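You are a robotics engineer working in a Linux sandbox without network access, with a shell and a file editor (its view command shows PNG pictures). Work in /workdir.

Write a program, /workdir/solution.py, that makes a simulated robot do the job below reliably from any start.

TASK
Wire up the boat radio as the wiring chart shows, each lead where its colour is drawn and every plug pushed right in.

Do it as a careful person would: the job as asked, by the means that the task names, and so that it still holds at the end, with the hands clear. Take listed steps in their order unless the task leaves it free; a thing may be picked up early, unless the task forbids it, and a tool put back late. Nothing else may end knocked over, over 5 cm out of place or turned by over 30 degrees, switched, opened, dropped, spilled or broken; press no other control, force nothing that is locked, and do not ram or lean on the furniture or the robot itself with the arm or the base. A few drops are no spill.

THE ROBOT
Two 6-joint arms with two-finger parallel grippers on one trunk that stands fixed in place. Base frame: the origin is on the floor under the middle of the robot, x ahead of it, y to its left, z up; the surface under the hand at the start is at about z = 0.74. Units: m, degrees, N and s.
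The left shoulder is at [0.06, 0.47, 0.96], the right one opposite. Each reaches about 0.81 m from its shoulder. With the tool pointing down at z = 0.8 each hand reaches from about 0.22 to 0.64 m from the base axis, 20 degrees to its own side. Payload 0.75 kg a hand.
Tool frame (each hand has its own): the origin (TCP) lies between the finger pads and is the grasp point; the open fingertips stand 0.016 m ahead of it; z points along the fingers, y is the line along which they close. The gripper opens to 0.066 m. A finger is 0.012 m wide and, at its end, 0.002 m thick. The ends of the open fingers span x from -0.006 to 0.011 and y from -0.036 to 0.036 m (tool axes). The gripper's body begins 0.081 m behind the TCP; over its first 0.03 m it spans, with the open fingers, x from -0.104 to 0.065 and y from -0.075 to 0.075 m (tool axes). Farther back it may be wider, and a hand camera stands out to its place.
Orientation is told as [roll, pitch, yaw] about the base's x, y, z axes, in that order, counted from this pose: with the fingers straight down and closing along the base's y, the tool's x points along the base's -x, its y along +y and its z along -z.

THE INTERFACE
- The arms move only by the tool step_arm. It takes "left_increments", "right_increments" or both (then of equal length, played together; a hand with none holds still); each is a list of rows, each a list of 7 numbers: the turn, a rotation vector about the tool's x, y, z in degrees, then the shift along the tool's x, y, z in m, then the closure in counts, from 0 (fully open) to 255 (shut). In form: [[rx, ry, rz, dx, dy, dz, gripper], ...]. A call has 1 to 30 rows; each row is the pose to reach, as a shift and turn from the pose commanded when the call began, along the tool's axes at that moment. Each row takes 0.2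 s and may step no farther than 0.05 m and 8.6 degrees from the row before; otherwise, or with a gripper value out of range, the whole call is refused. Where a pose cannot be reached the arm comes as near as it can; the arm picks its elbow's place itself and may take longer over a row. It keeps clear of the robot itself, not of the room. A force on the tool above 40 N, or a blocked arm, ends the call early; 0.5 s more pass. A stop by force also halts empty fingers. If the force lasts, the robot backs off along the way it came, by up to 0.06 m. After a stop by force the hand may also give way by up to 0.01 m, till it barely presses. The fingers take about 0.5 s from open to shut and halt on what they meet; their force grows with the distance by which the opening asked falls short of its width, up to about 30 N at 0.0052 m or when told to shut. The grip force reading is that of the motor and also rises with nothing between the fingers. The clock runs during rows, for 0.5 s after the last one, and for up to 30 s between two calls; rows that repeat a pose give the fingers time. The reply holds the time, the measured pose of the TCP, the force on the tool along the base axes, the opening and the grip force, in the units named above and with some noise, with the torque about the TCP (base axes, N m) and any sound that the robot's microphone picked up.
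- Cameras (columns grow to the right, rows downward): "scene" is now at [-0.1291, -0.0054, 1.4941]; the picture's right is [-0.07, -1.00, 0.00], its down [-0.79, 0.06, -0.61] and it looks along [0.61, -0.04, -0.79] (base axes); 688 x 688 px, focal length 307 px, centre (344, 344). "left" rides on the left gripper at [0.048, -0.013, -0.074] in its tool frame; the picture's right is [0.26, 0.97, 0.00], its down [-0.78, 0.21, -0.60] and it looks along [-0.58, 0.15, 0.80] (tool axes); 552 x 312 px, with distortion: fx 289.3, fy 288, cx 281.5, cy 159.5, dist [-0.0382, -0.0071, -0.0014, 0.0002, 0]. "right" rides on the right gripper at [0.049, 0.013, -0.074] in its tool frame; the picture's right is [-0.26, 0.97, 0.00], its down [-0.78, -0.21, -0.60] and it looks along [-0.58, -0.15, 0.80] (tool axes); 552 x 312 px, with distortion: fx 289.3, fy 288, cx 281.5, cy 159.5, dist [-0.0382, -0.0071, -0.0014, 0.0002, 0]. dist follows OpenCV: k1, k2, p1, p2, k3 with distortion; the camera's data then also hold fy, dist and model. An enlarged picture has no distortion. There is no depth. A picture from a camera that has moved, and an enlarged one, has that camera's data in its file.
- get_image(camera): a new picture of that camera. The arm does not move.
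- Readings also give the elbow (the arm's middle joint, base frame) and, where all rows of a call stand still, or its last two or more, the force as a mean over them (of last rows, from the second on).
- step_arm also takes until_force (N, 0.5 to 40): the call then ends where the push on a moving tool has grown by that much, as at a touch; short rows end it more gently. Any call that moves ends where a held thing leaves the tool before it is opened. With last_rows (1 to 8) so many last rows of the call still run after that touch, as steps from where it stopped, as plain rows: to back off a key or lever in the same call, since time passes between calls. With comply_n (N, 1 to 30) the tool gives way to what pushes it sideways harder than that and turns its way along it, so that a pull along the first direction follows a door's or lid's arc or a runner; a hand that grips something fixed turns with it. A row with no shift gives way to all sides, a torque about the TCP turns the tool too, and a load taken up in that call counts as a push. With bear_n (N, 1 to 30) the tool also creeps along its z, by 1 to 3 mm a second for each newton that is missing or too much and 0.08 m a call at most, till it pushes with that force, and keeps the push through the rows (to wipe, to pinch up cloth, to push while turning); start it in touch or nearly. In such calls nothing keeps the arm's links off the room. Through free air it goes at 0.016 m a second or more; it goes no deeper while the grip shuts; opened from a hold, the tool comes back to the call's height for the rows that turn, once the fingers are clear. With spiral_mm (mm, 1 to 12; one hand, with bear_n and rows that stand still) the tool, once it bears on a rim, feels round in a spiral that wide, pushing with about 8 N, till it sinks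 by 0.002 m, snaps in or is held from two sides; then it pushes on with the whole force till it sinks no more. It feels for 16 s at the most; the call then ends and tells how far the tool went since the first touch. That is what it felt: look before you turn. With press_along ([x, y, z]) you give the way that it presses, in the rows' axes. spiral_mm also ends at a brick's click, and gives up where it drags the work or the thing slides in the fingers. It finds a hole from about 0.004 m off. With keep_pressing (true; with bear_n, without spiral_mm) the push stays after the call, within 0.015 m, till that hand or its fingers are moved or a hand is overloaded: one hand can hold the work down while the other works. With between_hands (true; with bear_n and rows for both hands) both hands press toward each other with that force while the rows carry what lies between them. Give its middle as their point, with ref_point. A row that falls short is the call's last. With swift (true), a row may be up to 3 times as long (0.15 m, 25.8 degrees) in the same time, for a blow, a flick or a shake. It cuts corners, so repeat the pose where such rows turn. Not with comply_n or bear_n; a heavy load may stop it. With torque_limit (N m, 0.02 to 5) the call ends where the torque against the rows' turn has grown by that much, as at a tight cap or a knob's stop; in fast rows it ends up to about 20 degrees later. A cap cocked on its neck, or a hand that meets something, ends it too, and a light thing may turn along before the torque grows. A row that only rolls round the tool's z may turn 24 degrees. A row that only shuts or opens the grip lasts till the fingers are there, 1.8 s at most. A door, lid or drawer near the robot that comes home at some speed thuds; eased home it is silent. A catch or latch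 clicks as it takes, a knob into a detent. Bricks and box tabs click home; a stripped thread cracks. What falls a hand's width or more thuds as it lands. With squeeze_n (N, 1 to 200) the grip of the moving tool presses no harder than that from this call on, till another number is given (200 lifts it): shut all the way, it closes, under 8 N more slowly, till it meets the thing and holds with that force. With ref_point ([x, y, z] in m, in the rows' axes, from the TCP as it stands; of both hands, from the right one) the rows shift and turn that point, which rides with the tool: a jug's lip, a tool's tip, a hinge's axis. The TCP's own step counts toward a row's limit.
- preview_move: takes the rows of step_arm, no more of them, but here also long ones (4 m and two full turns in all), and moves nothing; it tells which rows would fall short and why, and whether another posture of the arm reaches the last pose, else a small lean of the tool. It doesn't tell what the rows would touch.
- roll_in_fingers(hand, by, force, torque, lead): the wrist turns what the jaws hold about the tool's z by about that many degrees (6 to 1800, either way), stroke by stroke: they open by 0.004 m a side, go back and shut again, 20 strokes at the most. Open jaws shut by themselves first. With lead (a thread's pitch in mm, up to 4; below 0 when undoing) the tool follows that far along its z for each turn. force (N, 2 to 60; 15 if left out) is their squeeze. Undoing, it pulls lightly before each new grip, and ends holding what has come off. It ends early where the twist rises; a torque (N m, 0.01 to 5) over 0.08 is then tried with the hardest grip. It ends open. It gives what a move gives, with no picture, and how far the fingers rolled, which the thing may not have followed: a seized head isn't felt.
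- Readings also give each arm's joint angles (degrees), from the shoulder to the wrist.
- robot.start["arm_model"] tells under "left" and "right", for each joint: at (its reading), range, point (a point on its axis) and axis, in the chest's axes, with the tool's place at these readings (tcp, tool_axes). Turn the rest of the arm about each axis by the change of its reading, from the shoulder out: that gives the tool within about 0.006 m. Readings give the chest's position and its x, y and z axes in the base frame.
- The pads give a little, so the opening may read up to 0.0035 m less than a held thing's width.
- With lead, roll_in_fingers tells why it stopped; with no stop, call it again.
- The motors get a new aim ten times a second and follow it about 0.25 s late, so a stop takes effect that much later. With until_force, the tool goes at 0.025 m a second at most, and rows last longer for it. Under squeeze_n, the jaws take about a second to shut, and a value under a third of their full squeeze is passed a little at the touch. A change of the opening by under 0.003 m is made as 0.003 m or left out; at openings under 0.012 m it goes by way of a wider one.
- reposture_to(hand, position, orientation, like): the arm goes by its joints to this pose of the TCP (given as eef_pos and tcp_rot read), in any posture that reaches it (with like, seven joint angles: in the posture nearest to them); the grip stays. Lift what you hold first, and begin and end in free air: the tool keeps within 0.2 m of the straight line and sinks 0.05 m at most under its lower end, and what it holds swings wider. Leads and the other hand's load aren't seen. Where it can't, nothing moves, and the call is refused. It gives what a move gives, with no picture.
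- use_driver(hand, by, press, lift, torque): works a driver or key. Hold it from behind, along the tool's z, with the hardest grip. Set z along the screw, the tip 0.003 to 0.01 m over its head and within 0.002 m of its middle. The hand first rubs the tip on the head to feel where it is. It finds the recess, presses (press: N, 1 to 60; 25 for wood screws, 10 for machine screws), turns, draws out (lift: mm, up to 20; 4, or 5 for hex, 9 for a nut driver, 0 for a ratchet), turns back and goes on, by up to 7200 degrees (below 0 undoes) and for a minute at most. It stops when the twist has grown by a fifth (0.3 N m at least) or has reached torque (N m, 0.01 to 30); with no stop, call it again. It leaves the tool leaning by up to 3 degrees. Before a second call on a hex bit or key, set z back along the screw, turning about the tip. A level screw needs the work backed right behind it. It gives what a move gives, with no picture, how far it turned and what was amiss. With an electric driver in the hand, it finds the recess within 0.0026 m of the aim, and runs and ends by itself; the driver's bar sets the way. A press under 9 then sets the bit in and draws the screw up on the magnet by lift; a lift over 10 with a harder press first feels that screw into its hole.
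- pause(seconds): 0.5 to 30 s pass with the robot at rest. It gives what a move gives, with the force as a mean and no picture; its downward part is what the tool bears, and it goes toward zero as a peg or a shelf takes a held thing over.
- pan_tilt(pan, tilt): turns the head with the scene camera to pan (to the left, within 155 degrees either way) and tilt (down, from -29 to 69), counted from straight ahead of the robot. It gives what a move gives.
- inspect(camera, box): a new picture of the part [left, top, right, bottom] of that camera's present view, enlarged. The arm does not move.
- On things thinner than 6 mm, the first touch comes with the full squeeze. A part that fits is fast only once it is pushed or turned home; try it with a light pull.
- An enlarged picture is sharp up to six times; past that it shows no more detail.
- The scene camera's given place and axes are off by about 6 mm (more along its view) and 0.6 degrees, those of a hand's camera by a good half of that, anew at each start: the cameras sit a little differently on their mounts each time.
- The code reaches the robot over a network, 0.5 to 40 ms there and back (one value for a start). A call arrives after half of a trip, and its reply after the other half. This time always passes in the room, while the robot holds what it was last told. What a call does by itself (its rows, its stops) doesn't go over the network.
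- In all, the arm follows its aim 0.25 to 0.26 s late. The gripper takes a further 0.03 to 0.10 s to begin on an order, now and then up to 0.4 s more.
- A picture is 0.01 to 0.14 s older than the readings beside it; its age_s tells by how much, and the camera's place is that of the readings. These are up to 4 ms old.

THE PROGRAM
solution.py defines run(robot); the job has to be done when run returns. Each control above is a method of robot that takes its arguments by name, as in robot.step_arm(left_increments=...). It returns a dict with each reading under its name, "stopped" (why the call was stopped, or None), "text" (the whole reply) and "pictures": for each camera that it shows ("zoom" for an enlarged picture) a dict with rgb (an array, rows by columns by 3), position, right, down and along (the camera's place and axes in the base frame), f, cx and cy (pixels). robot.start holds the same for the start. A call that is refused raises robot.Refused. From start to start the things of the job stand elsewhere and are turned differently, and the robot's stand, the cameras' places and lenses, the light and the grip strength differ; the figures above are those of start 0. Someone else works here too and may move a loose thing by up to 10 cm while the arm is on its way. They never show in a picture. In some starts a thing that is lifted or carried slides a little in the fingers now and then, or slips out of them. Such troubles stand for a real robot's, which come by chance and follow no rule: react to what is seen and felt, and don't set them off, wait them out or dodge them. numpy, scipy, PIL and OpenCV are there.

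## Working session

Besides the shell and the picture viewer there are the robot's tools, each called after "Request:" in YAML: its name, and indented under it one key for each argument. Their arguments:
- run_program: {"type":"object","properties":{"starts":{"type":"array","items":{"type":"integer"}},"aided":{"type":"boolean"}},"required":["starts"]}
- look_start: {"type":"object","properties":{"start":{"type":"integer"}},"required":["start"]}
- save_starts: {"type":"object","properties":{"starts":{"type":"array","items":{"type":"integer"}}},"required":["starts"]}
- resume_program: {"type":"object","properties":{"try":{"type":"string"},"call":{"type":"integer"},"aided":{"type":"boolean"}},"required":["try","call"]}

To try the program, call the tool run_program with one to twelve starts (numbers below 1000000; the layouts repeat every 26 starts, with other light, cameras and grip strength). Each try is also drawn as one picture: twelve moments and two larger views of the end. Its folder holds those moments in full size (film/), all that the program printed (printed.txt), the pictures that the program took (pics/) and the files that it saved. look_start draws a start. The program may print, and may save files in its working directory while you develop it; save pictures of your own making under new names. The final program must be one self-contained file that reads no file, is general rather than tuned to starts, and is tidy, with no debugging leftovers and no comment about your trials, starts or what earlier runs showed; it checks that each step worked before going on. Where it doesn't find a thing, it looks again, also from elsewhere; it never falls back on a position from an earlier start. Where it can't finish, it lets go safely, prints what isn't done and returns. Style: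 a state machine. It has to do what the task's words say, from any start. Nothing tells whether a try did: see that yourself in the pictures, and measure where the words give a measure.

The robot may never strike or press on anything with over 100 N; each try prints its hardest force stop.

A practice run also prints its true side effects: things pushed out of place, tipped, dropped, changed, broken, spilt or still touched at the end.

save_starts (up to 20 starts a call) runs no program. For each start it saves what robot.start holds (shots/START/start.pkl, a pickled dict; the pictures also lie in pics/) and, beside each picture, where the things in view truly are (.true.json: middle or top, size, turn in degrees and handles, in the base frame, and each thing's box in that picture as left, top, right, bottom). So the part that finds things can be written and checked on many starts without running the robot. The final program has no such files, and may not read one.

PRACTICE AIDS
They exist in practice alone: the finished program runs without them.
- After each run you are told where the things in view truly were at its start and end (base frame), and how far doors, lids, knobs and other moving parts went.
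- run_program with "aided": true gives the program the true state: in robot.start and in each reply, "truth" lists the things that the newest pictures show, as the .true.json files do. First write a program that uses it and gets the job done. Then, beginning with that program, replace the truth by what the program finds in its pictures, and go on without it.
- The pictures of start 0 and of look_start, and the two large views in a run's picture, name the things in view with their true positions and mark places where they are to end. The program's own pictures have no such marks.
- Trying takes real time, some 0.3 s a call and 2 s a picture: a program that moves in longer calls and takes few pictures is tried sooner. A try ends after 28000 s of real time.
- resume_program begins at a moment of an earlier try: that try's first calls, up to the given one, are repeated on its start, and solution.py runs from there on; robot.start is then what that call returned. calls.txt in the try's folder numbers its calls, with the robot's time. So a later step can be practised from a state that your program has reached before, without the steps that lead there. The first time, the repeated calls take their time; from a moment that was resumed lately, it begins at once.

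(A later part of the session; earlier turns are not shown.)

```bash
cd /workdir; cat src/g_plan.py
```

```text
# ---------------------------------------------------------------- what to do next

PLUGGING_LEANS = (30, 25, 35, 20)           # of the fingers from the vertical, toward the pin
DEVICE_TOP = TABLE_Z + 0.128
HOIST_Z = TABLE_Z + CORD_LENGTH + 0.09
STAND_OFF = 0.09
HAND_POINTS = np.array([[x, side * y, z] for side in (-1, 1) for x, y, z in (
    (-0.104, 0.028, -0.09), (-0.104, 0.0, -0.09), (-0.104, 0.028, -0.14), (-0.104, 0.0, -0.14), (-0.05, 0.028, -0.095),
    (-0.022, 0.075, -0.065), (0.022, 0.075, -0.065), (-0.022, 0.075, -0.1), (0.065, 0.025, -0.07),
    (-0.016, 0.042, -0.04), (0.022, 0.042, -0.04), (-0.002, 0.018, 0.016), (0.011, 0.018, 0.016))])


def grip_on_plug(lean, backward=False):
    """The tool's pose in the plug's frame, the fingers' lowest corner a little above the plug's underside."""
    axes = hand_axes(180 if backward else 0, lean)
    corner = axes @ [0.011, 0, 0.016]
    return Pose([-corner[0] - 0.005 * (-1 if backward else 1), 0, -0.0065 - corner[2]], axes)


def hover_over(tool):
    """From here the hand's camera sees the plug that the tool will take, beyond the fingertips."""
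    return tool.ahead(0.0, 0, -0.036)


def trailing(other, place):
    """How a plug comes to lie at a place when its cord runs to the plug `other`."""
    away = place - other.apply([-0.15, 0, 0])
    return Pose(place, heading(0.72 * np.degrees(np.arctan2(away[1], away[0]))))


def apart(a, b):
    return float(np.hypot(*(a - b)[:2]))


def cheapest(options):
    """Of tuples that begin with their cost, the cheapest."""
    return min(options, key=lambda option: option[0])


@dataclass
class Move:
    """One plug to be taken by one arm with one grip, and put into a socket or else down on a spot.

    With a `tail`, the whole lead is lifted clear on the way and its other plug is let down at that place.
    """
    cost: float
    colour: str
    plug: Pose
    arm: Arm
    grip: Pose
    landing: float = 0.0
    socket: int = None
    spot: Pose = None
    tail: np.ndarray = None
    in_socket: bool = False


class Planner:
    """Chooses the next move. A lead is drawn out from the others before it is plugged in, and is finished
    before the next is begun, so that no two cords hook."""

    def __init__(self, arms, panel, wiring):
        self.arms, self.panel, self.wiring = arms, panel, wiring
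        self.failures, self.relays = [], Counter()
        self.ends = panel.frame.local(panel.sockets[[0, -1]])[:, 1]
        self.entries = {(arm, k, lean): self.way_in(arm, k, grip_on_plug(lean))[0] + abs(lean - 30) / 25
                        for arm in arms.values() for k in range(SOCKETS) for lean in PLUGGING_LEANS}
        self.grid = panel.frame.apply([[x, y, PLUG_Z - SOCKET_Z] for x in np.arange(-0.23, -0.08, 0.02)
                                       for y in np.arange(self.ends[1] - 0.08, self.ends[0] + 0.15, 0.025)])

    def seat(self, socket):
        """The pose of a plug that is right in."""
        return Pose(self.panel.sockets[socket], self.panel.frame.R).ahead(-PLUG_HALF[0])

    def sockets_of(self, colour):
        return [k for k in range(SOCKETS) if self.wiring[k] == colour]

    # ------------------------------------------------ what the arms can do

    def is_clear(self, tool):
        """Whether the hand keeps off the table, the devices, the aerial on the last one and the wall."""
        x, y, z = (self.panel.frame.local(tool.apply(HAND_POINTS)) + SOCKET_Z * UP).T
        first, last = self.ends
        front = np.where(z > SOCKET_Z + 0.02, -0.014, -0.003)
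        in_row = (x > front) & (z < DEVICE_TOP) & (y < first + 0.06) & (y > last - 0.045)
        at_aerial = (x > 0.024) & (np.abs(y - last) < 0.025)
        return not (in_row | at_aerial | (y > first + 0.25) | (z < TABLE_Z)).any()

    def strain(self, arm, *tools):
        """How awkward the worst of these tool poses is; infinite if one is out of reach or not clear."""
        worst = 0.0
        for tool in tools:
            if np.isinf(worst) or not self.is_clear(tool):
                return np.inf
            worst = max(worst, arm.awkwardness(arm.posture(tool)) + max(0.0, arm.stretch(tool) - 0.95) * 30)
        return worst

    def strain_to_take(self, arm, tool):
        return self.strain(arm, tool, hover_over(tool))

    def way_in(self, arm, socket, grip):
        """The least strain for putting a plug held so into a socket, and the plug's roll for it."""
        best = np.inf, 0
        if self.panel.sockets[socket][1] * arm.sign > -0.05:
            for roll in sorted(range(-30, 31, 6), key=abs):
                plug = self.seat(socket).rolled(roll)
                if abs(roll) / 25 < best[0]:
                    strain = self.strain(arm, plug.ahead(0.001) @ grip, plug.ahead(-STAND_OFF).shifted(0.02 * UP) @ grip)
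                    best = min(best, (strain + abs(roll) / 25, roll))
        return best

    def way_down(self, arm, spot, grip):
        """The least strain for laying a plug held so on a spot, and the plug's pose for it."""
        poses = [(abs(yaw) / 70, Pose(spot.p, heading(yaw) @ spot.R)) for yaw in (0, -30, 30, -60, 60)]
        return cheapest((cost + self.strain_to_take(arm, pose @ grip), pose) for cost, pose in poses)

    def way_up(self, arm, place):
        """The least strain for letting a lead hang over a place, and the tool's pose for it."""
        outward = np.degrees(np.arctan2(*(place - arm.points[1])[1::-1]))
        best = np.inf, None
        for extra, share, lean in ((0.0, 0.0, 60), (0.1, 0.0, 45), (0.2, 0.3, 68), (0.4, 0.6, 78)):
            if extra < best[0]:
                yaw = share * outward
                tool = Pose([*place[:2], HOIST_Z] + heading(yaw) @ [0.045, 0, 0], hand_axes(yaw, lean))
                best = cheapest([best, (extra + self.strain(arm, tool), tool)])
        return best

    def hoist_near(self, arm, place):
        """A tool pose that lifts a lead from as near over a place as the arm can."""
        nearest = sorted(self.grid, key=lambda other: apart(other, place))
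        return next(tool for strain, tool in (self.way_up(arm, other) for other in nearest) if strain < 1.5)

    def onward(self, spot, sockets, limit):
        """The least strain for taking a plug from a spot into one of these sockets; infinite if over limit."""
        best = np.inf
        for arm, lean in itertools.product(self.arms.values(), PLUGGING_LEANS):
            entry = min(self.entries[arm, k, lean] for k in sockets)
            if entry < min(best, limit):
                best = min(best, entry + self.strain_to_take(arm, spot @ grip_on_plug(lean)))
        return best

    # ------------------------------------------------ the table

    def places(self, table, colour):
        """Places on the table, each with a cost for being near another lead or near the table's edge."""
        room = table.lookup(table.room(colour), self.grid)
        costs = 5 * np.clip((0.06 - room) / 0.05, 0, 1) + 25 * np.maximum(0, -0.19 - self.panel.frame.local(self.grid)[:, 0])
        return list(zip(costs, self.grid))

    def other_end(self, table, colour, plug):
        ends = [self.seat(k) for k in self.sockets_of(colour) if k in table.gaps]
        return (ends + [other for name, other in table.loose if name == colour and other is not plug] + [plug])[0]

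    def access(self, table, colour, plug):
        """The cost of getting the fingers round a plug, and where along it they best come down."""
        taken = {along: table.obstruction(plug, along) for along in (0.0, -0.008, 0.008, -0.016, 0.016, -0.024, 0.024)
                 if self.panel.frame.local(plug.apply([along, 0, 0]))[0] < -0.02}
        landing = min(taken, key=lambda along: taken[along] + abs(along) * 4, default=0.0)
        cost = 8 * taken.get(0.0, 0.0) + 12 * taken.get(landing, 0.0) + 12 * table.cover(colour, plug)
        return cost, landing

    def order(self, table):
        """The unfinished leads, the best to do next first: those on top, and those that will cover few plugs."""
        plugs = {colour: [plug for name, plug in table.loose if name == colour] for colour, _ in table.loose}
        courses = {colour: cord_between(*map(self.seat, self.sockets_of(colour)))[:, :2] for colour in COLOURS}
        burial = {(over, colour): np.array([np.clip((0.045 - np.linalg.norm(course - plug.p[:2], axis=1).min()) / 0.03, 0, 1)
                                            for plug in plugs[colour]])
                  for over, course in courses.items() for colour in plugs}
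        on_top = {colour: table.lying_on(colour) for colour in plugs}

        def hindrance(colour, later):
            covered = np.max([burial[over, colour] * (over != colour and over not in later) for over in COLOURS], axis=0)
            return 5 * covered.min() + covered.mean() + 2 * len(on_top[colour] & later)

        def outlook(leads):
            return min((hindrance(colour, leads - {colour}) + outlook(leads - {colour}) for colour in leads), default=0.0)

        def cost(colour):
            later = set(plugs) - {colour}
            begun = any(k in table.gaps for k in self.sockets_of(colour))
            return (min(self.access(table, colour, plug)[0] for plug in plugs[colour]) + 2 * len(on_top[colour] & later)
                    + outlook(later) - 30 * begun + sum(move.colour == colour for move in self.failures) ** 2 / 2)

        return sorted(plugs, key=cost)

    # ------------------------------------------------ moves

    def choose(self, table):
        """The best next move, or None if there is none."""
        for colour in self.order(table):
            best = None
            for way, extra in ((self.to_socket, 0.0), (self.to_spot, 3.0 + 1.5 * self.relays[colour])):
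                for plug in (plug for name, plug in table.loose if name == colour):
                    access, landing = self.access(table, colour, plug)
                    move = way(table, colour, plug, (best.cost if best else 60.0) - access - extra)
                    best = replace(move, cost=move.cost + access + extra, landing=landing) if move else best
            if best:
                return best
        return None

    def grasp(self, colour, plug, arm, grip, extra):
        """The move that takes a plug so; it costs the more, the more often much the same move has failed."""
        setbacks = sum(1.0 + 2.0 * (np.allclose(old.grip.R, grip.R) and old.arm is arm) for old in self.failures
                       if old.colour == colour and apart(old.plug.p, plug.p) < 0.02)
        return Move(self.strain_to_take(arm, plug @ grip) + setbacks + extra, colour, plug, arm, grip)

    def tail_for(self, table, colour, arm, held, side, sockets=()):
        """The cost and the place for letting a lead's hanging plug down to one side of where the held one goes."""
        options = [(cost + 12 * abs(apart(place, held.p) - 0.29), place) for cost, place in self.places(table, colour)
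                   if 0.2 < apart(place, held.p) < 0.35 and (place - held.p)[1] * side > 0.12]
        best = np.inf, None
        for cost, place in sorted(options, key=lambda option: option[0]):
            if cost < best[0] and (cost := cost + self.way_up(arm, place)[0]) < best[0]:
                cost += min(self.onward(trailing(held, place), sockets, best[0] - cost), 6.0) if sockets else 0.0
                best = cheapest([best, (cost, place)])
        return best

    def to_socket(self, table, colour, plug, limit):
        """The cheapest move under limit that takes a plug straight into a socket, or None."""
        free = [k for k in self.sockets_of(colour) if k not in table.gaps]
        best = None
        for arm, socket in itertools.product(self.arms.values(), free):
            moves = [self.grasp(colour, plug, arm, grip_on_plug(lean), self.entries[arm, socket, lean])
                     for lean in PLUGGING_LEANS if self.entries[arm, socket, lean] < limit]
            move = min(moves, key=lambda move: move.cost, default=None)
            if move and move.cost < limit and len(free) == 2:
                other = sum(free) - socket
                cost, move.tail = self.tail_for(table, colour, arm, self.seat(socket), np.sign(socket - other), [other])
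                move.cost += cost
            if move and move.cost < limit:
                best, limit = replace(move, socket=socket), move.cost
        return best

    def spots(self, table, colour, plug, lifted=False):
        """Poses for a plug to wait at, turned as its cord will turn it; with costs, the cheapest first."""
        other = self.other_end(table, colour, plug)
        sockets = [self.seat(k).p for k in self.sockets_of(colour) if k not in table.gaps]
        found = []
        for cost, place in self.places(table, colour):
            cost += 3 * min((apart(place, socket) for socket in sockets), default=0.0)
            if lifted:
                found += [(cost, Pose(place, heading(yaw))) for yaw in (-55, 55)]
            elif apart(place, other.p) < CORD_LENGTH - 0.03:
                cramped = np.clip((0.14 - apart(place, other.apply([-0.15, 0, 0]))) / 0.08, 0, 1)
                found.append((cost + 3 * cramped + apart(place, plug.p), trailing(other, place)))
        return sorted(found, key=lambda option: option[0])

    def to_spot(self, table, colour, plug, limit):
        """The cheapest move under limit that lays a plug where an arm can take it into a socket, or None."""
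        free = [k for k in self.sockets_of(colour) if k not in table.gaps]
        grips = [(grip_on_plug(lean), abs(lean - 20) / 40) for lean in (40, 30, 20, 10, 0)]
        if len(free) < 2:
            grips += [(grip_on_plug(lean, True), 0.8) for lean in (25, 10, 0)]
        takes = [self.grasp(colour, plug, arm, *grip) for arm in self.arms.values() for grip in grips if limit > 0]
        takes = sorted((take for take in takes if take.cost < limit), key=lambda take: take.cost)
        best = None
        for cost, spot in self.spots(table, colour, plug, len(free) == 2) if takes else []:
            if cost + takes[0].cost > limit:
                break
            cost += 3 * (apart(spot.p, plug.p) < 0.05)
            cost += self.onward(spot, free, limit - cost - takes[0].cost)
            for take in (take for take in takes if cost + take.cost < limit):
                strain, laid = self.way_down(take.arm, spot, take.grip)
                move = replace(take, cost=cost + take.cost + strain, spot=laid)
                if move.cost < limit and len(free) == 2:
                    tail_cost, move.tail = self.tail_for(table, colour, take.arm, spot, -np.sign(yaw_of(spot.R)))
                    move.cost += 0.6 * tail_cost
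                if move.cost < limit:
                    best, limit = move, move.cost
        return best

    def reseat(self, socket, gap):
        """The move that takes hold of a plug in its socket to push it home, or None."""
        plug = self.seat(socket).ahead(-max(gap, 0.0))
        moves = [self.grasp(self.wiring[socket], plug, arm, grip_on_plug(lean), abs(lean - 30) / 25 - arm.sign * plug.p[1])
                 for arm in self.arms.values() for lean in range(10, 50, 5)]
        best = min(moves, key=lambda move: move.cost)
        return replace(best, socket=socket, in_socket=True) if np.isfinite(best.cost) else None
```

```bash
cd /workdir; cat src/h_job.py
```

```text
# ---------------------------------------------------------------- the job

JAW_GAP = 0.030
CARRY_Z = TABLE_Z + 0.085
HELD_WIDTHS = (0.0115, 0.0178)
SEATED_GAP, LARGEST_GAP = 0.0014, 0.0025
SWING_ROWS = 6          # one swing of a hanging lead; easing over this long does not set it swinging
MOST_MOVES, MOST_TROUBLES = 45, 60
SEARCH = [(0, 0), (0, 0.003), (0, -0.003), (0.003, 0), (-0.003, 0), (0, 0.006), (0, -0.006)]
CALIBRATION = {        # beside which socket, how far before and above it; the hand's yaw, pitch and roll
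    "left": [(1.5, 0.15, 0.09, 0, 18, 0), (0.3, 0.12, 0.06, 0, 30, 25), (1.5, 0.10, 0.05, -15, 22, 0),
             (2.3, 0.09, 0.04, 22, 30, 0), (3.3, 0.10, 0.04, 0, 30, -20), (4.0, 0.17, 0.05, 0, 30, 0)],
    "right": [(7.3, 0.15, 0.09, 0, 18, 0), (8.6, 0.12, 0.06, 0, 25, 25), (7.6, 0.10, 0.05, 0, 30, -25),
              (6.3, 0.09, 0.04, -22, 30, 0), (4.5, 0.10, 0.04, 0, 30, 20), (3.5, 0.17, 0.05, 0, 30, 0)]}


class Job:
    """The state machine: each state does one step, checks it and returns the next state."""

    def __init__(self, robot):
        self.robot = robot
        self.arms = {side: Arm(robot, side) for side in SIDES}
        self.wide = self.wiring = self.panel = self.planner = self.table = None
        self.move = self.hold = self.target = None
        self.attempts, self.seated = Counter(), {}
        self.first_state = "clear_view"

    def run(self):
        state = getattr(self, self.first_state)
        while state is not None:
            try:
                state = self.step(state)
            except (Trouble, self.robot.Refused) as trouble:
                print(f"{state.__name__}: {trouble}")
                self.attempts["troubles"] += 1
                state = self.recover if self.attempts["troubles"] <= MOST_TROUBLES else self.report

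    def step(self, state):
        return state()

    # ------------------------------------------------ helpers

    def picture(self, box=None):
        """A picture from the scene camera, or an enlarged part of its view."""
        if box is None:
            view = View(self.robot.get_image(camera="scene")["pictures"]["scene"])
        else:
            view = View(self.robot.inspect(camera="scene", box=[int(side) for side in box])["pictures"]["zoom"])
        if self.panel is not None:
            view.pose = self.panel.geometry(self.panel.errors)[0] @ self.panel.eye.inverse() @ view.given
        return view

    def enlarged(self, xs, ys, z, count):
        """A row of enlarged pictures that together show a level rectangle of the room."""
        corners = self.wide.project([[x, y, z] for x in xs for y in ys])
        low, high = corners.min(0), corners.max(0)
        side = max((high[0] - low[0]) / count + 8, high[1] - low[1], 116)
        top = (low[1] + high[1] - side) / 2
        return [self.picture([left, top, left + side, top + side]) for left in np.linspace(low[0], high[0] - side, count)]

    def gate(self, arm, tool):
        """A pose above this one from which the hand can swing freely."""
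        raised = tool.shifted(max(0.0, CARRY_Z - tool.p[2]) * UP)
        backed = raised.shifted(-max(0.0, self.panel.frame.local(tool.p)[0] + 0.09) * self.panel.frame.R[:, 0])
        return next((pose for pose in (backed, raised, tool.shifted(0.03 * UP)) if arm.awkwardness(arm.posture(pose)) < 3), tool)

    def travel(self, arm, goal):
        """Goes up, across and down."""
        for pose in (self.gate(arm, arm.tool), self.gate(arm, goal)):
            if np.linalg.norm(pose.p - arm.tool.p) > 0.015 and np.linalg.norm(pose.p - goal.p) > 0.015:
                arm.move(pose)
        arm.move(goal)

    def park(self, arm):
        rest = Pose([0.33, 0.42 * arm.sign, 1.02], DOWN)
        if np.linalg.norm(rest.p - arm.tool.p) > 0.03:
            (arm.move if self.panel is None else lambda pose: self.travel(arm, pose))(rest)

    def is_holding(self, arm):
        return arm.closure == 255 and HELD_WIDTHS[0] < arm.width < HELD_WIDTHS[1]

    def sight(self):
        """Finds the plug that is to be taken in the hand's picture; it may lie on a cord or sit in its socket."""
        move, view = self.move, self.move.arm.look()
        if move.in_socket:
            plug, share = fit_plug(view, move.colour, move.plug, [0.001, 0.002, 0.001, 8, 1, 1.5], 0.005)
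            return Pose(plug.p, move.plug.R) if share > 0.4 else move.plug
        plug, share = fit_plug(view, move.colour, move.plug, [0.004, 0.004, 0.0003, 0.5, 1, 8], 0.009)
        plug = Pose([*plug.p[:2], PLUG_Z], heading(yaw_of(plug.R)))
        if share < 0.75:
            ray = move.plug.p - self.table.eye
            for rise in (0.003, 0.007):
                guess = move.plug.shifted(ray * rise / ray[2])
                raised, better = fit_plug(view, move.colour, guess, [0.002, 0.002, 0.002, 10, 10, 8], 0.008)
                if better > share + 0.1 and raised.p[2] > PLUG_Z + 0.001:
                    plug, share = raised, better
        if share < 0.4:
            raise Trouble(f"the {move.colour} plug is not where it was")
        return plug

    def check_hold(self, doubt, reach, view=None):
        """Finds how the plug sits in the fingers; tells whether the picture showed it surely."""
        arm = self.move.arm
        if not self.is_holding(arm):
            raise Trouble(f"the {self.move.colour} plug is not in the fingers (they are {arm.width:.4f} m apart)")
        view = view or arm.look()
        camera = view.tool.inverse() @ view.pose
        plug, share = fit_plug(view, self.move.colour, view.tool @ self.hold, doubt, reach, not_hidden(self.hold, camera.p))
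        if share > 0.6:
            self.hold = view.tool.inverse() @ plug
        return share > 0.6

    def depth(self):
        """How far the pin is in its socket."""
        return PIN_LENGTH + self.target.local((self.move.arm.tool @ self.hold).p)[0]

    def tool_at(self, depth, twist=0.0):
        return self.target.ahead(depth - PIN_LENGTH).rolled(twist) @ self.hold.inverse()

    def shove(self, depth, forces, rows, twist=0.0):
        """Pushes along the pin, twisting it to and fro so that it cannot wedge; tells whether the arm balked."""
        arm, start = self.move.arm, self.depth()
        parts = np.r_[np.linspace(0, 1, rows + 1)[1:], 1, 1]
        poses = [self.tool_at(start + (depth - start) * part, twist * np.sin(2 * np.pi * part)) for part in parts]
        reply = arm.press(poses, np.outer(np.interp(parts, (0, 0.4), forces), self.target.R[:, 0]))
        if not self.is_holding(arm):
            raise Trouble(f"the {self.move.colour} plug has left the fingers")
        return bool(reply["stopped"])

    # ------------------------------------------------ getting ready

    def clear_view(self):
        for arm in self.arms.values():
            views = [View(self.robot.start["pictures"][arm.side])]
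            arm.ask_jaws(OPEN_WIDTH)
            self.park(arm)
            if not arm.find_fingers(views + [arm.look()]):
                print(f"the {arm.side} camera's place on the hand is taken as given")
        return self.read_chart

    def read_chart(self):
        for pan, tilt in ((0, 45), (0, 30), (10, 36), (-10, 36)):
            self.robot.pan_tilt(pan=pan, tilt=tilt)
            middle = self.picture().project([0.8, 0, TABLE_Z + 0.24])
            for half, *shift in ((105, 0, 0), (75, 0, 0), (75, -40, 0), (75, 40, 0), (180, 0, 0)):
                self.wiring = read_chart(self.picture([*(middle + shift - half), *(middle + shift + half)]))
                if self.wiring:
                    print("the chart shows, from left to right:", ", ".join(self.wiring))
                    return self.find_sockets
        print("not done: the wiring chart cannot be read, so no lead is plugged in")
        return None

    def find_sockets(self):
        self.panel = None
        self.attempts["sockets"] += 1
        if self.attempts["sockets"] > 4:
            print("not done: the sockets are not found, so no lead is plugged in")
            return None
        self.robot.pan_tilt(pan=(0, 0, 4, -4)[self.attempts["sockets"] - 1], tilt=49 - 4 * self.attempts["sockets"])
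        self.wide = self.picture()
        views = self.enlarged((0.44, 0.64), (-0.56, 0.45), SOCKET_Z + 0.02, 4)
        frame = find_socket_row(views, Pose([0.53, 0, SOCKET_Z], np.eye(3)), 0.12)[0]
        self.panel = Panel(views, *find_socket_row(views, frame, 0.025), self.arms)
        return self.calibrate

    def calibrate(self):
        for side, arm in self.arms.items():
            used = 0
            for socket, before, above, *angles in CALIBRATION[side]:
                y = np.interp(socket, range(SOCKETS), self.panel.frame.local(self.panel.sockets)[:, 1])
                arm.move(self.panel.frame @ Pose([-before, y, above], hand_axes(*angles)))
                used += self.panel.add(arm, arm.look(), 0.015 if used else 0.035)
            self.park(arm)
            if used < 3:
                raise Trouble(f"the {side} camera does not find the devices")
        self.planner = Planner(self.arms, self.panel, self.wiring)
        return self.survey

    # ------------------------------------------------ one move

    def survey(self):
        pushed = self.move.socket if self.move is not None and self.move.in_socket else None
        self.move = self.hold = self.target = None
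        for arm in self.arms.values():
            self.park(arm)
        x = self.panel.frame.p[0]
        views = self.enlarged((x - 0.30, x + 0.03), self.panel.sockets[[-1, 0], 1] + [-0.13, 0.2], PLUG_Z, 3)
        self.table = Table(views, self.panel, self.wiring, {k: self.planner.seat(k) for k in range(SOCKETS)})
        for k, gap in self.table.gaps.items():
            if abs(gap) < (LARGEST_GAP if k == pushed else 0.0 if k in self.seated else SEATED_GAP):
                self.seated[k] = gap
        self.attempts["moves"] += 1
        return self.choose if self.attempts["moves"] <= MOST_MOVES else self.report

    def choose(self):
        doubtful = [k for k, gap in self.table.gaps.items()
                    if abs(gap - self.seated.get(k, np.inf)) > SEATED_GAP / 2 and self.attempts["reseat", k] < 3]
        urgent = [k for k in doubtful if abs(self.table.gaps[k]) > LARGEST_GAP]
        self.move = None if urgent else self.planner.choose(self.table)
        for k in urgent or doubtful:
            if self.move is None:
                self.attempts["reseat", k] += 1
                self.move = self.planner.reseat(k, self.table.gaps[k])
        return self.report if self.move is None else self.take

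    def take(self):
        move, arm = self.move, self.move.arm
        arm.ask_jaws(JAW_GAP)
        self.travel(arm, hover_over(move.plug @ move.grip))
        plug = self.sight()
        level = Pose(plug.p, heading(yaw_of(plug.R)))
        landing = level.ahead(move.landing) @ move.grip
        arm.move(landing.shifted(0.022 * UP), within=0.0015)
        arm.move(landing, speed=0.01)
        if move.landing:
            arm.move(level @ move.grip, speed=0.008)
        if arm.tool.p[2] - landing.p[2] > 0.008:
            raise Trouble(f"something keeps the fingers from getting round the {move.colour} plug")
        arm.set_jaws(0)
        pitch = turn([0, -np.degrees(np.arcsin(plug.R[2, 0])), 0])
        self.hold = Pose(arm.tool.local(plug.p) * [1, 0, 1], move.grip.R.T @ pitch)
        if not self.check_hold([0.002, 0.0003, 0.0015, 1, 3, 1], 0.005):
            self.check_hold([0.006, 0.0003, 0.003, 1, 8, 1], 0.012)
        if move.in_socket:
            self.target = Pose((arm.tool @ self.hold).p, move.plug.R).ahead(max(self.table.gaps[move.socket], 0.0))
            return self.push_home
        return self.hoist if move.tail is not None else self.lay_down if move.socket is None else self.line_up

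    def hoist(self):
        """Lifts the lead clear of the others, lets its hanging plug down on a free place and pays out the cord."""
        move, arm = self.move, self.move.arm
        over_tail = self.planner.way_up(arm, move.tail)[1]
        arm.move(self.gate(arm, arm.tool))
        for pose in (self.planner.hoist_near(arm, move.plug.p), over_tail, over_tail.shifted(-0.06 * UP)):
            arm.move(pose, speed=0.028, easing=SWING_ROWS)
            if not self.is_holding(arm):
                raise Trouble(f"the {move.colour} plug has left the fingers")
        goal = move.spot or self.planner.seat(move.socket).ahead(-STAND_OFF)
        halfway = Pose([*(0.4 * move.tail + 0.6 * goal.p)[:2], TABLE_Z + 0.29], hand_axes(yaw_of(goal.R) / 2, 45))
        if self.planner.strain(arm, halfway) < 3:
            arm.move(halfway)
        return self.lay_down if move.socket is None else self.line_up

    def lay_down(self):
        arm = self.move.arm
        self.planner.relays[self.move.colour] += 1
        place = self.move.spot.shifted(0.001 * UP) @ self.hold.inverse()
        self.travel(arm, place.shifted(0.02 * UP))
        arm.move(place, speed=0.01)
        return self.let_go

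    def line_up(self):
        arm, socket = self.move.arm, self.move.socket
        roll = self.planner.way_in(arm, socket, self.hold.inverse())[1]
        self.target = self.planner.seat(socket).rolled(roll)
        self.travel(arm, self.tool_at(PIN_LENGTH - STAND_OFF).shifted(0.02 * UP))
        if not (self.check_hold([0.002, 0.0003, 0.002, 1, 6, 1], 0.006)
                or self.check_hold([0.006, 0.0003, 0.006, 1, 15, 1], 0.014)):
            raise Trouble(f"it is not clear how the {self.move.colour} plug sits in the fingers")
        strain, roll = self.planner.way_in(arm, socket, self.hold.inverse())
        slid = self.move.grip @ self.hold
        if np.isinf(strain) or abs(slid.p[0]) > 0.008 or slid.p[2] < -0.006 or abs(slid.R[2, 0]) > 0.35:
            raise Trouble(f"the {self.move.colour} plug sits badly in the fingers")
        self.target = self.planner.seat(socket).rolled(roll)
        arm.move(self.tool_at(-0.03))
        view = arm.look()
        self.check_hold([0.001, 0.0002, 0.001, 0.5, 2.5, 0.5], 0.004, view)
        reckoned = view.pose
        if self.panel.locate(view, 0.008)[0]:
            self.target = Pose((reckoned @ view.pose.inverse()).apply(self.target.p), self.target.R)
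        return self.enter

    def enter(self):
        arm, middle = self.move.arm, self.target
        for offset in SEARCH:
            self.target = middle.ahead(0, *offset)
            arm.move(self.tool_at(-0.012), speed=0.01)
            arm.move(self.tool_at(-0.004), speed=0.004, within=0.0008)
            self.shove(0.003, (0, 0), 4)
            self.shove(0.006, (0, 10), 5, twist=4)
            if self.depth() > 0.0033:
                return self.push_home
        raise Trouble(f"the pin does not find socket {self.move.socket + 1}")

    def push_home(self):
        """Pushes harder, step by step, until the plug goes no farther or the fingers slide along it."""
        arm = self.move.arm
        lever = abs(arm.forward(arm.q, True)[1][:3, 0] @ self.target.R[:, 0])
        most, force = min(28.0, 9.0 / max(lever, 0.1)), 10.0
        for _ in range(5):
            before, forces = self.depth(), (force, min(force + 6, most))
            balked = self.shove(before + 0.002, forces, 8, twist=7)
            stalled = force > 10 and self.depth() > 0.008 and self.depth() - before < 0.0008
            if balked or stalled or self.depth() > PIN_LENGTH + 0.0035:
                break
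            force = forces[1]
        return self.let_go

    def let_go(self):
        arm = self.move.arm
        arm.set_jaws(JAW_GAP)
        arm.move(arm.tool.ahead(0, 0, -0.04), speed=0.02)
        return self.survey

    # ------------------------------------------------ trouble and the end

    def recover(self):
        """Empties the hand after a step that failed, so that the table can be looked at afresh."""
        if self.planner is None:
            return self.find_sockets
        if self.move is None:
            return self.survey
        self.planner.failures.append(self.move)
        if not self.is_holding(self.move.arm) or self.hold is None or self.move.in_socket:
            return self.let_go
        if self.target is not None and self.depth() > 0.006:
            return self.let_go
        return self.lower if self.move.spot is not None else self.put_back

    def put_back(self):
        move, arm = self.move, self.move.arm
        if self.target is not None and self.depth() > -0.02:
            arm.move(self.tool_at(-0.03), speed=0.01)
        self.target, move.spot = None, move.plug
        for _, spot in self.planner.spots(self.table, move.colour, move.plug):
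            strain, laid = self.planner.way_down(arm, spot, self.hold.inverse())
            if strain < 2:
                move.spot = laid
                break
        return self.lay_down

    def lower(self):
        """Sets the plug down where it is."""
        arm, hold, self.hold = self.move.arm, self.hold, None
        arm.move(arm.tool.shifted((PLUG_Z + 0.004 - (arm.tool @ hold).p[2]) * UP), speed=0.015)
        return self.let_go

    def report(self):
        gaps = self.table.gaps if self.table else {}
        missing = [f"{self.wiring[k]} in socket {k + 1}" for k in range(SOCKETS) if abs(gaps.get(k, 1.0)) > LARGEST_GAP]
        print("not done: " + ", ".join(missing) if missing else "done: all ten plugs are right in")
        return None


def run(robot):
    Job(robot).run()
```

```bash
cd /workdir; cat src/dev.py; cat br.sh; cat exp.py
```

```text
# ---------------------------------------------------------------- dev harness
import pickle, time, traceback, os, io, hashlib, zlib, copy
np.set_printoptions(precision=4, suppress=True, linewidth=200)
BLOBS = '/workdir/blobs'


class Spy:
    def __init__(s, robot):
        s.robot, s.start, s.Refused = robot, robot.start, robot.Refused
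        s.log = []; s.truth = robot.start.get('truth'); s.t = 0; s.notes = []; s.base = 0; s.lines = []; s.job = None; s.state = ''
    def __getattr__(s, name):
        if name.startswith('__'): raise AttributeError(name)
        def call(**k):
            r = getattr(s.robot, name)(**k)
            if r.get('truth'): s.truth = r['truth']
            s.t = r.get('time_s', s.t)
            keep = {a: b for a, b in r.items() if a not in ('pictures', 'truth')}
            s.log.append((name, k, keep))
            if r.get('stopped'): s.say('STOP', r['stopped'])
            if 'sound' in r and r['sound']: s.say('SOUND', r['sound'])
            return r
        return call
    @property
    def n(s): return s.base + len(s.log)
    def say(s, *a):
        with open('trace.txt', 'a') as f: f.write('%4d %6.1f %s\n' % (s.n, s.t, ' '.join(map(str, a))))
    def plugs(s, col): return [t for t in (s.truth or []) if t['name'] == col + ' radio plug']
    def save(s): dump((s.log, s.notes), 'log.pkl')


class _P(pickle.Pickler):
    def persistent_id(s, o):
        if isinstance(o, Spy): return ('robot',)
        if isinstance(o, type) and globals().get(o.__name__) is o and o.__module__ == __name__: return ('class', o.__name__)
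        if isinstance(o, np.ndarray) and o.nbytes > 100000:
            key = hashlib.md5(o.tobytes()).hexdigest() + str(o.shape[0])
            path = f'{BLOBS}/{key}.npy'
            if not os.path.exists(path):
                os.makedirs(BLOBS, exist_ok=True); np.save(path, o)
            return ('blob', key)
        return None

def dump(o, path):
    with open(path, 'wb') as f: _P(f, protocol=4).dump(o)

def load(path, robot=None):
    class U(pickle.Unpickler):
        def persistent_load(s, pid):
            return robot if pid[0] == 'robot' else np.load(f'{BLOBS}/{pid[1]}.npy') if pid[0] == 'blob' else globals()[pid[1]]
    with open(path, 'rb') as f: return U(f).load()

def true_pose(t):
    return Pose(t['centre'], heading(t['yaw'] + 90))

def mm(v): return (np.asarray(v) * 1000).round(1)

def show(m):
    return (f"{m.cost:.1f} {m.colour} {m.plug.p[:2].round(3)} yaw{yaw_of(m.plug.R):.0f} {m.arm.side} lean{np.degrees(np.arccos(-m.grip.R[2,2])):.0f}{'B' if m.grip.R[1,1]<0 else ''} land{m.landing} -> "
            + (f"S{m.socket}{' RESEAT' * m.in_socket}" if m.socket is not None else f"{m.spot.p[:2].round(2)} yaw{yaw_of(m.spot.R):.0f}") + ('' if m.tail is None else f" tail{m.tail[:2].round(2)}"))

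def slim(job):
    j = copy.copy(job); j.__dict__.pop('step', None)
    return j

def dev_run(robot, resume=None, stop_after=None, script=None):
    global fit_plug, print
    spy = Spy(robot); plain_fit = fit_plug; plain_print = print
    def fit(view, colour, guess, doubt, reach, shown=None):
        plug, share = plain_fit(view, colour, guess, doubt, reach, shown)
        if hasattr(view, 'tool'):
            job = spy.job; ts = spy.plugs(job.move.colour)
            t = min(ts, key=lambda t: np.linalg.norm(np.array(t['centre']) - plug.p)) if ts else None
            spy.notes.append(dict(kind='fit', state=spy.state, n=spy.n, view=copy.copy(view), guess=guess, doubt=doubt, reach=reach, plug=plug, share=share, truth=t,
                                  colour=job.move.colour, hold=job.hold, side=job.move.arm.side, socket=job.move.socket, width=job.move.arm.width))
            d = guess.inverse() @ plug
            spy.say('  fit share %.2f moved' % share, mm(d.p), turn_of(d.R).round(1), 'w %.1f' % (job.move.arm.width * 1000), *(['vs truth', mm(plug.p - t['centre']), round(wrap(yaw_of(plug.R) - t['yaw'] - 90), 1), round(90 + np.degrees(np.arcsin(plug.R[2, 0])) - t['tilt'], 1)] if t else []))
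        return plug, share
    fit_plug = fit
    def print(*a): spy.say('PRINT', *a); plain_print(*a) if not str(a[0]).startswith('the chart') else None
    plain_shove = Job.shove
    def shove(job, *a, **k):
        r = plain_shove(job, *a, **k); arm = job.move.arm
        spy.say('  shove %.0f N' % a[1][1], 'at', mm(job.target.local((arm.tool @ job.hold).apply([PIN_TIP, 0, 0])) - [0.015, 0, 0]), 'F', arm.force.round(0), 'w %.1f' % (arm.width * 1000))
        return r
    Job.shove = shove
    plain_locate = Panel.locate
    def locate(panel, view, reach):
        before = view.pose; r = plain_locate(panel, view, reach); job = spy.job
        if job.target is not None: spy.say('  locate', len(r[0]), 'shift', mm(job.target.local((before @ view.pose.inverse() @ job.target).p)))
        return r
    Panel.locate = locate
    if resume:
        spy.base = resume[1]; job = load('/workdir/%s/ck_%d.pkl' % resume, spy)
    else: job = Job(spy)
    spy.job = job; count = [0]
    def step(state):
        spy.state = job.first_state = state.__name__
        if spy.state in ('survey', 'choose', 'line_up', 'enter', 'recover', 'report'): dump(slim(job), 'ck_%d.pkl' % spy.n)
        spy.say(spy.state, show(job.move) if spy.state == 'take' else '')
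        t0 = time.process_time()
        nxt = state()
        if spy.state == 'choose' and time.process_time() - t0 > 6: spy.say('  SLOW choose %.1f' % (time.process_time() - t0))
        if spy.state == 'calibrate': spy.say('  frame', mm(job.panel.frame.p), round(yaw_of(job.panel.frame.R), 2), mm(job.panel.sockets[[0, 4, 9]]).tolist())
        if spy.state == 'survey':
            spy.say('  gaps', ' '.join('%d:%.1f' % (k, g * 1000) for k, g in job.table.gaps.items()), 'loose', ''.join(c[0] for c, _ in job.table.loose), 'cpu %.1f' % (time.process_time() - t0))
            if spy.truth: spy.say('  true', ' '.join('%s%.0f%s' % (t['name'][0], 505 - t['centre'][0] * 1000, '' if abs(t['tilt'] - 90) < 2 and abs(t['yaw'] + 90) < 2 else '(%.0f,%.0f)' % (t['yaw'] + 90, t['tilt'] - 90)) for t in sorted(spy.truth, key=lambda t: -t['centre'][1]) if t['name'].endswith('plug') and t['centre'][2] > 0.77))
            spy.notes.append(dict(kind='survey', n=spy.n, truth=spy.truth, views=job.table.views))
            count[0] += 1
            if stop_after and count[0] > stop_after: dump(slim(job), 'ck_%d.pkl' % spy.n); return None
        return nxt
    job.step = step
    try: script(job, spy) if script else job.run()
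    except Exception: spy.say(traceback.format_exc()); raise
    finally: spy.save()
#!/bin/bash
# brief trace of runs
cd /workdir; for r in runs/$1*; do echo "== $r"; awk '/ take /{printf "\n%s %s ", $1, substr($0, index($0,"take")+5)} /shove/&&!/shove 0 N/{s=$0; sub(/.*at \[ */,"",s); split(s,a," "); printf "%s,", a[1]} /PRINT/&&!/chart shows/{printf " !!%s", substr($0,index($0,"PRINT")+6,70)} /STOP/{printf " STOP(%s)", substr($0,index($0,"):")+3,48)} /SOUND|SLOW|Error/{printf " %s", $0} /  gaps/{g=substr($0,13)} /  true/{t=substr($0,19); if (t ~ /[a-z][1-9]|\(/ && t!=lt) printf " T:%s", t; lt=t} END{print "\n" g "\n" t}' $r/trace.txt | sed 's/  */ /g; s/land0.0 //'; done
def run(robot): dev_run(robot, stop_after=20)
```

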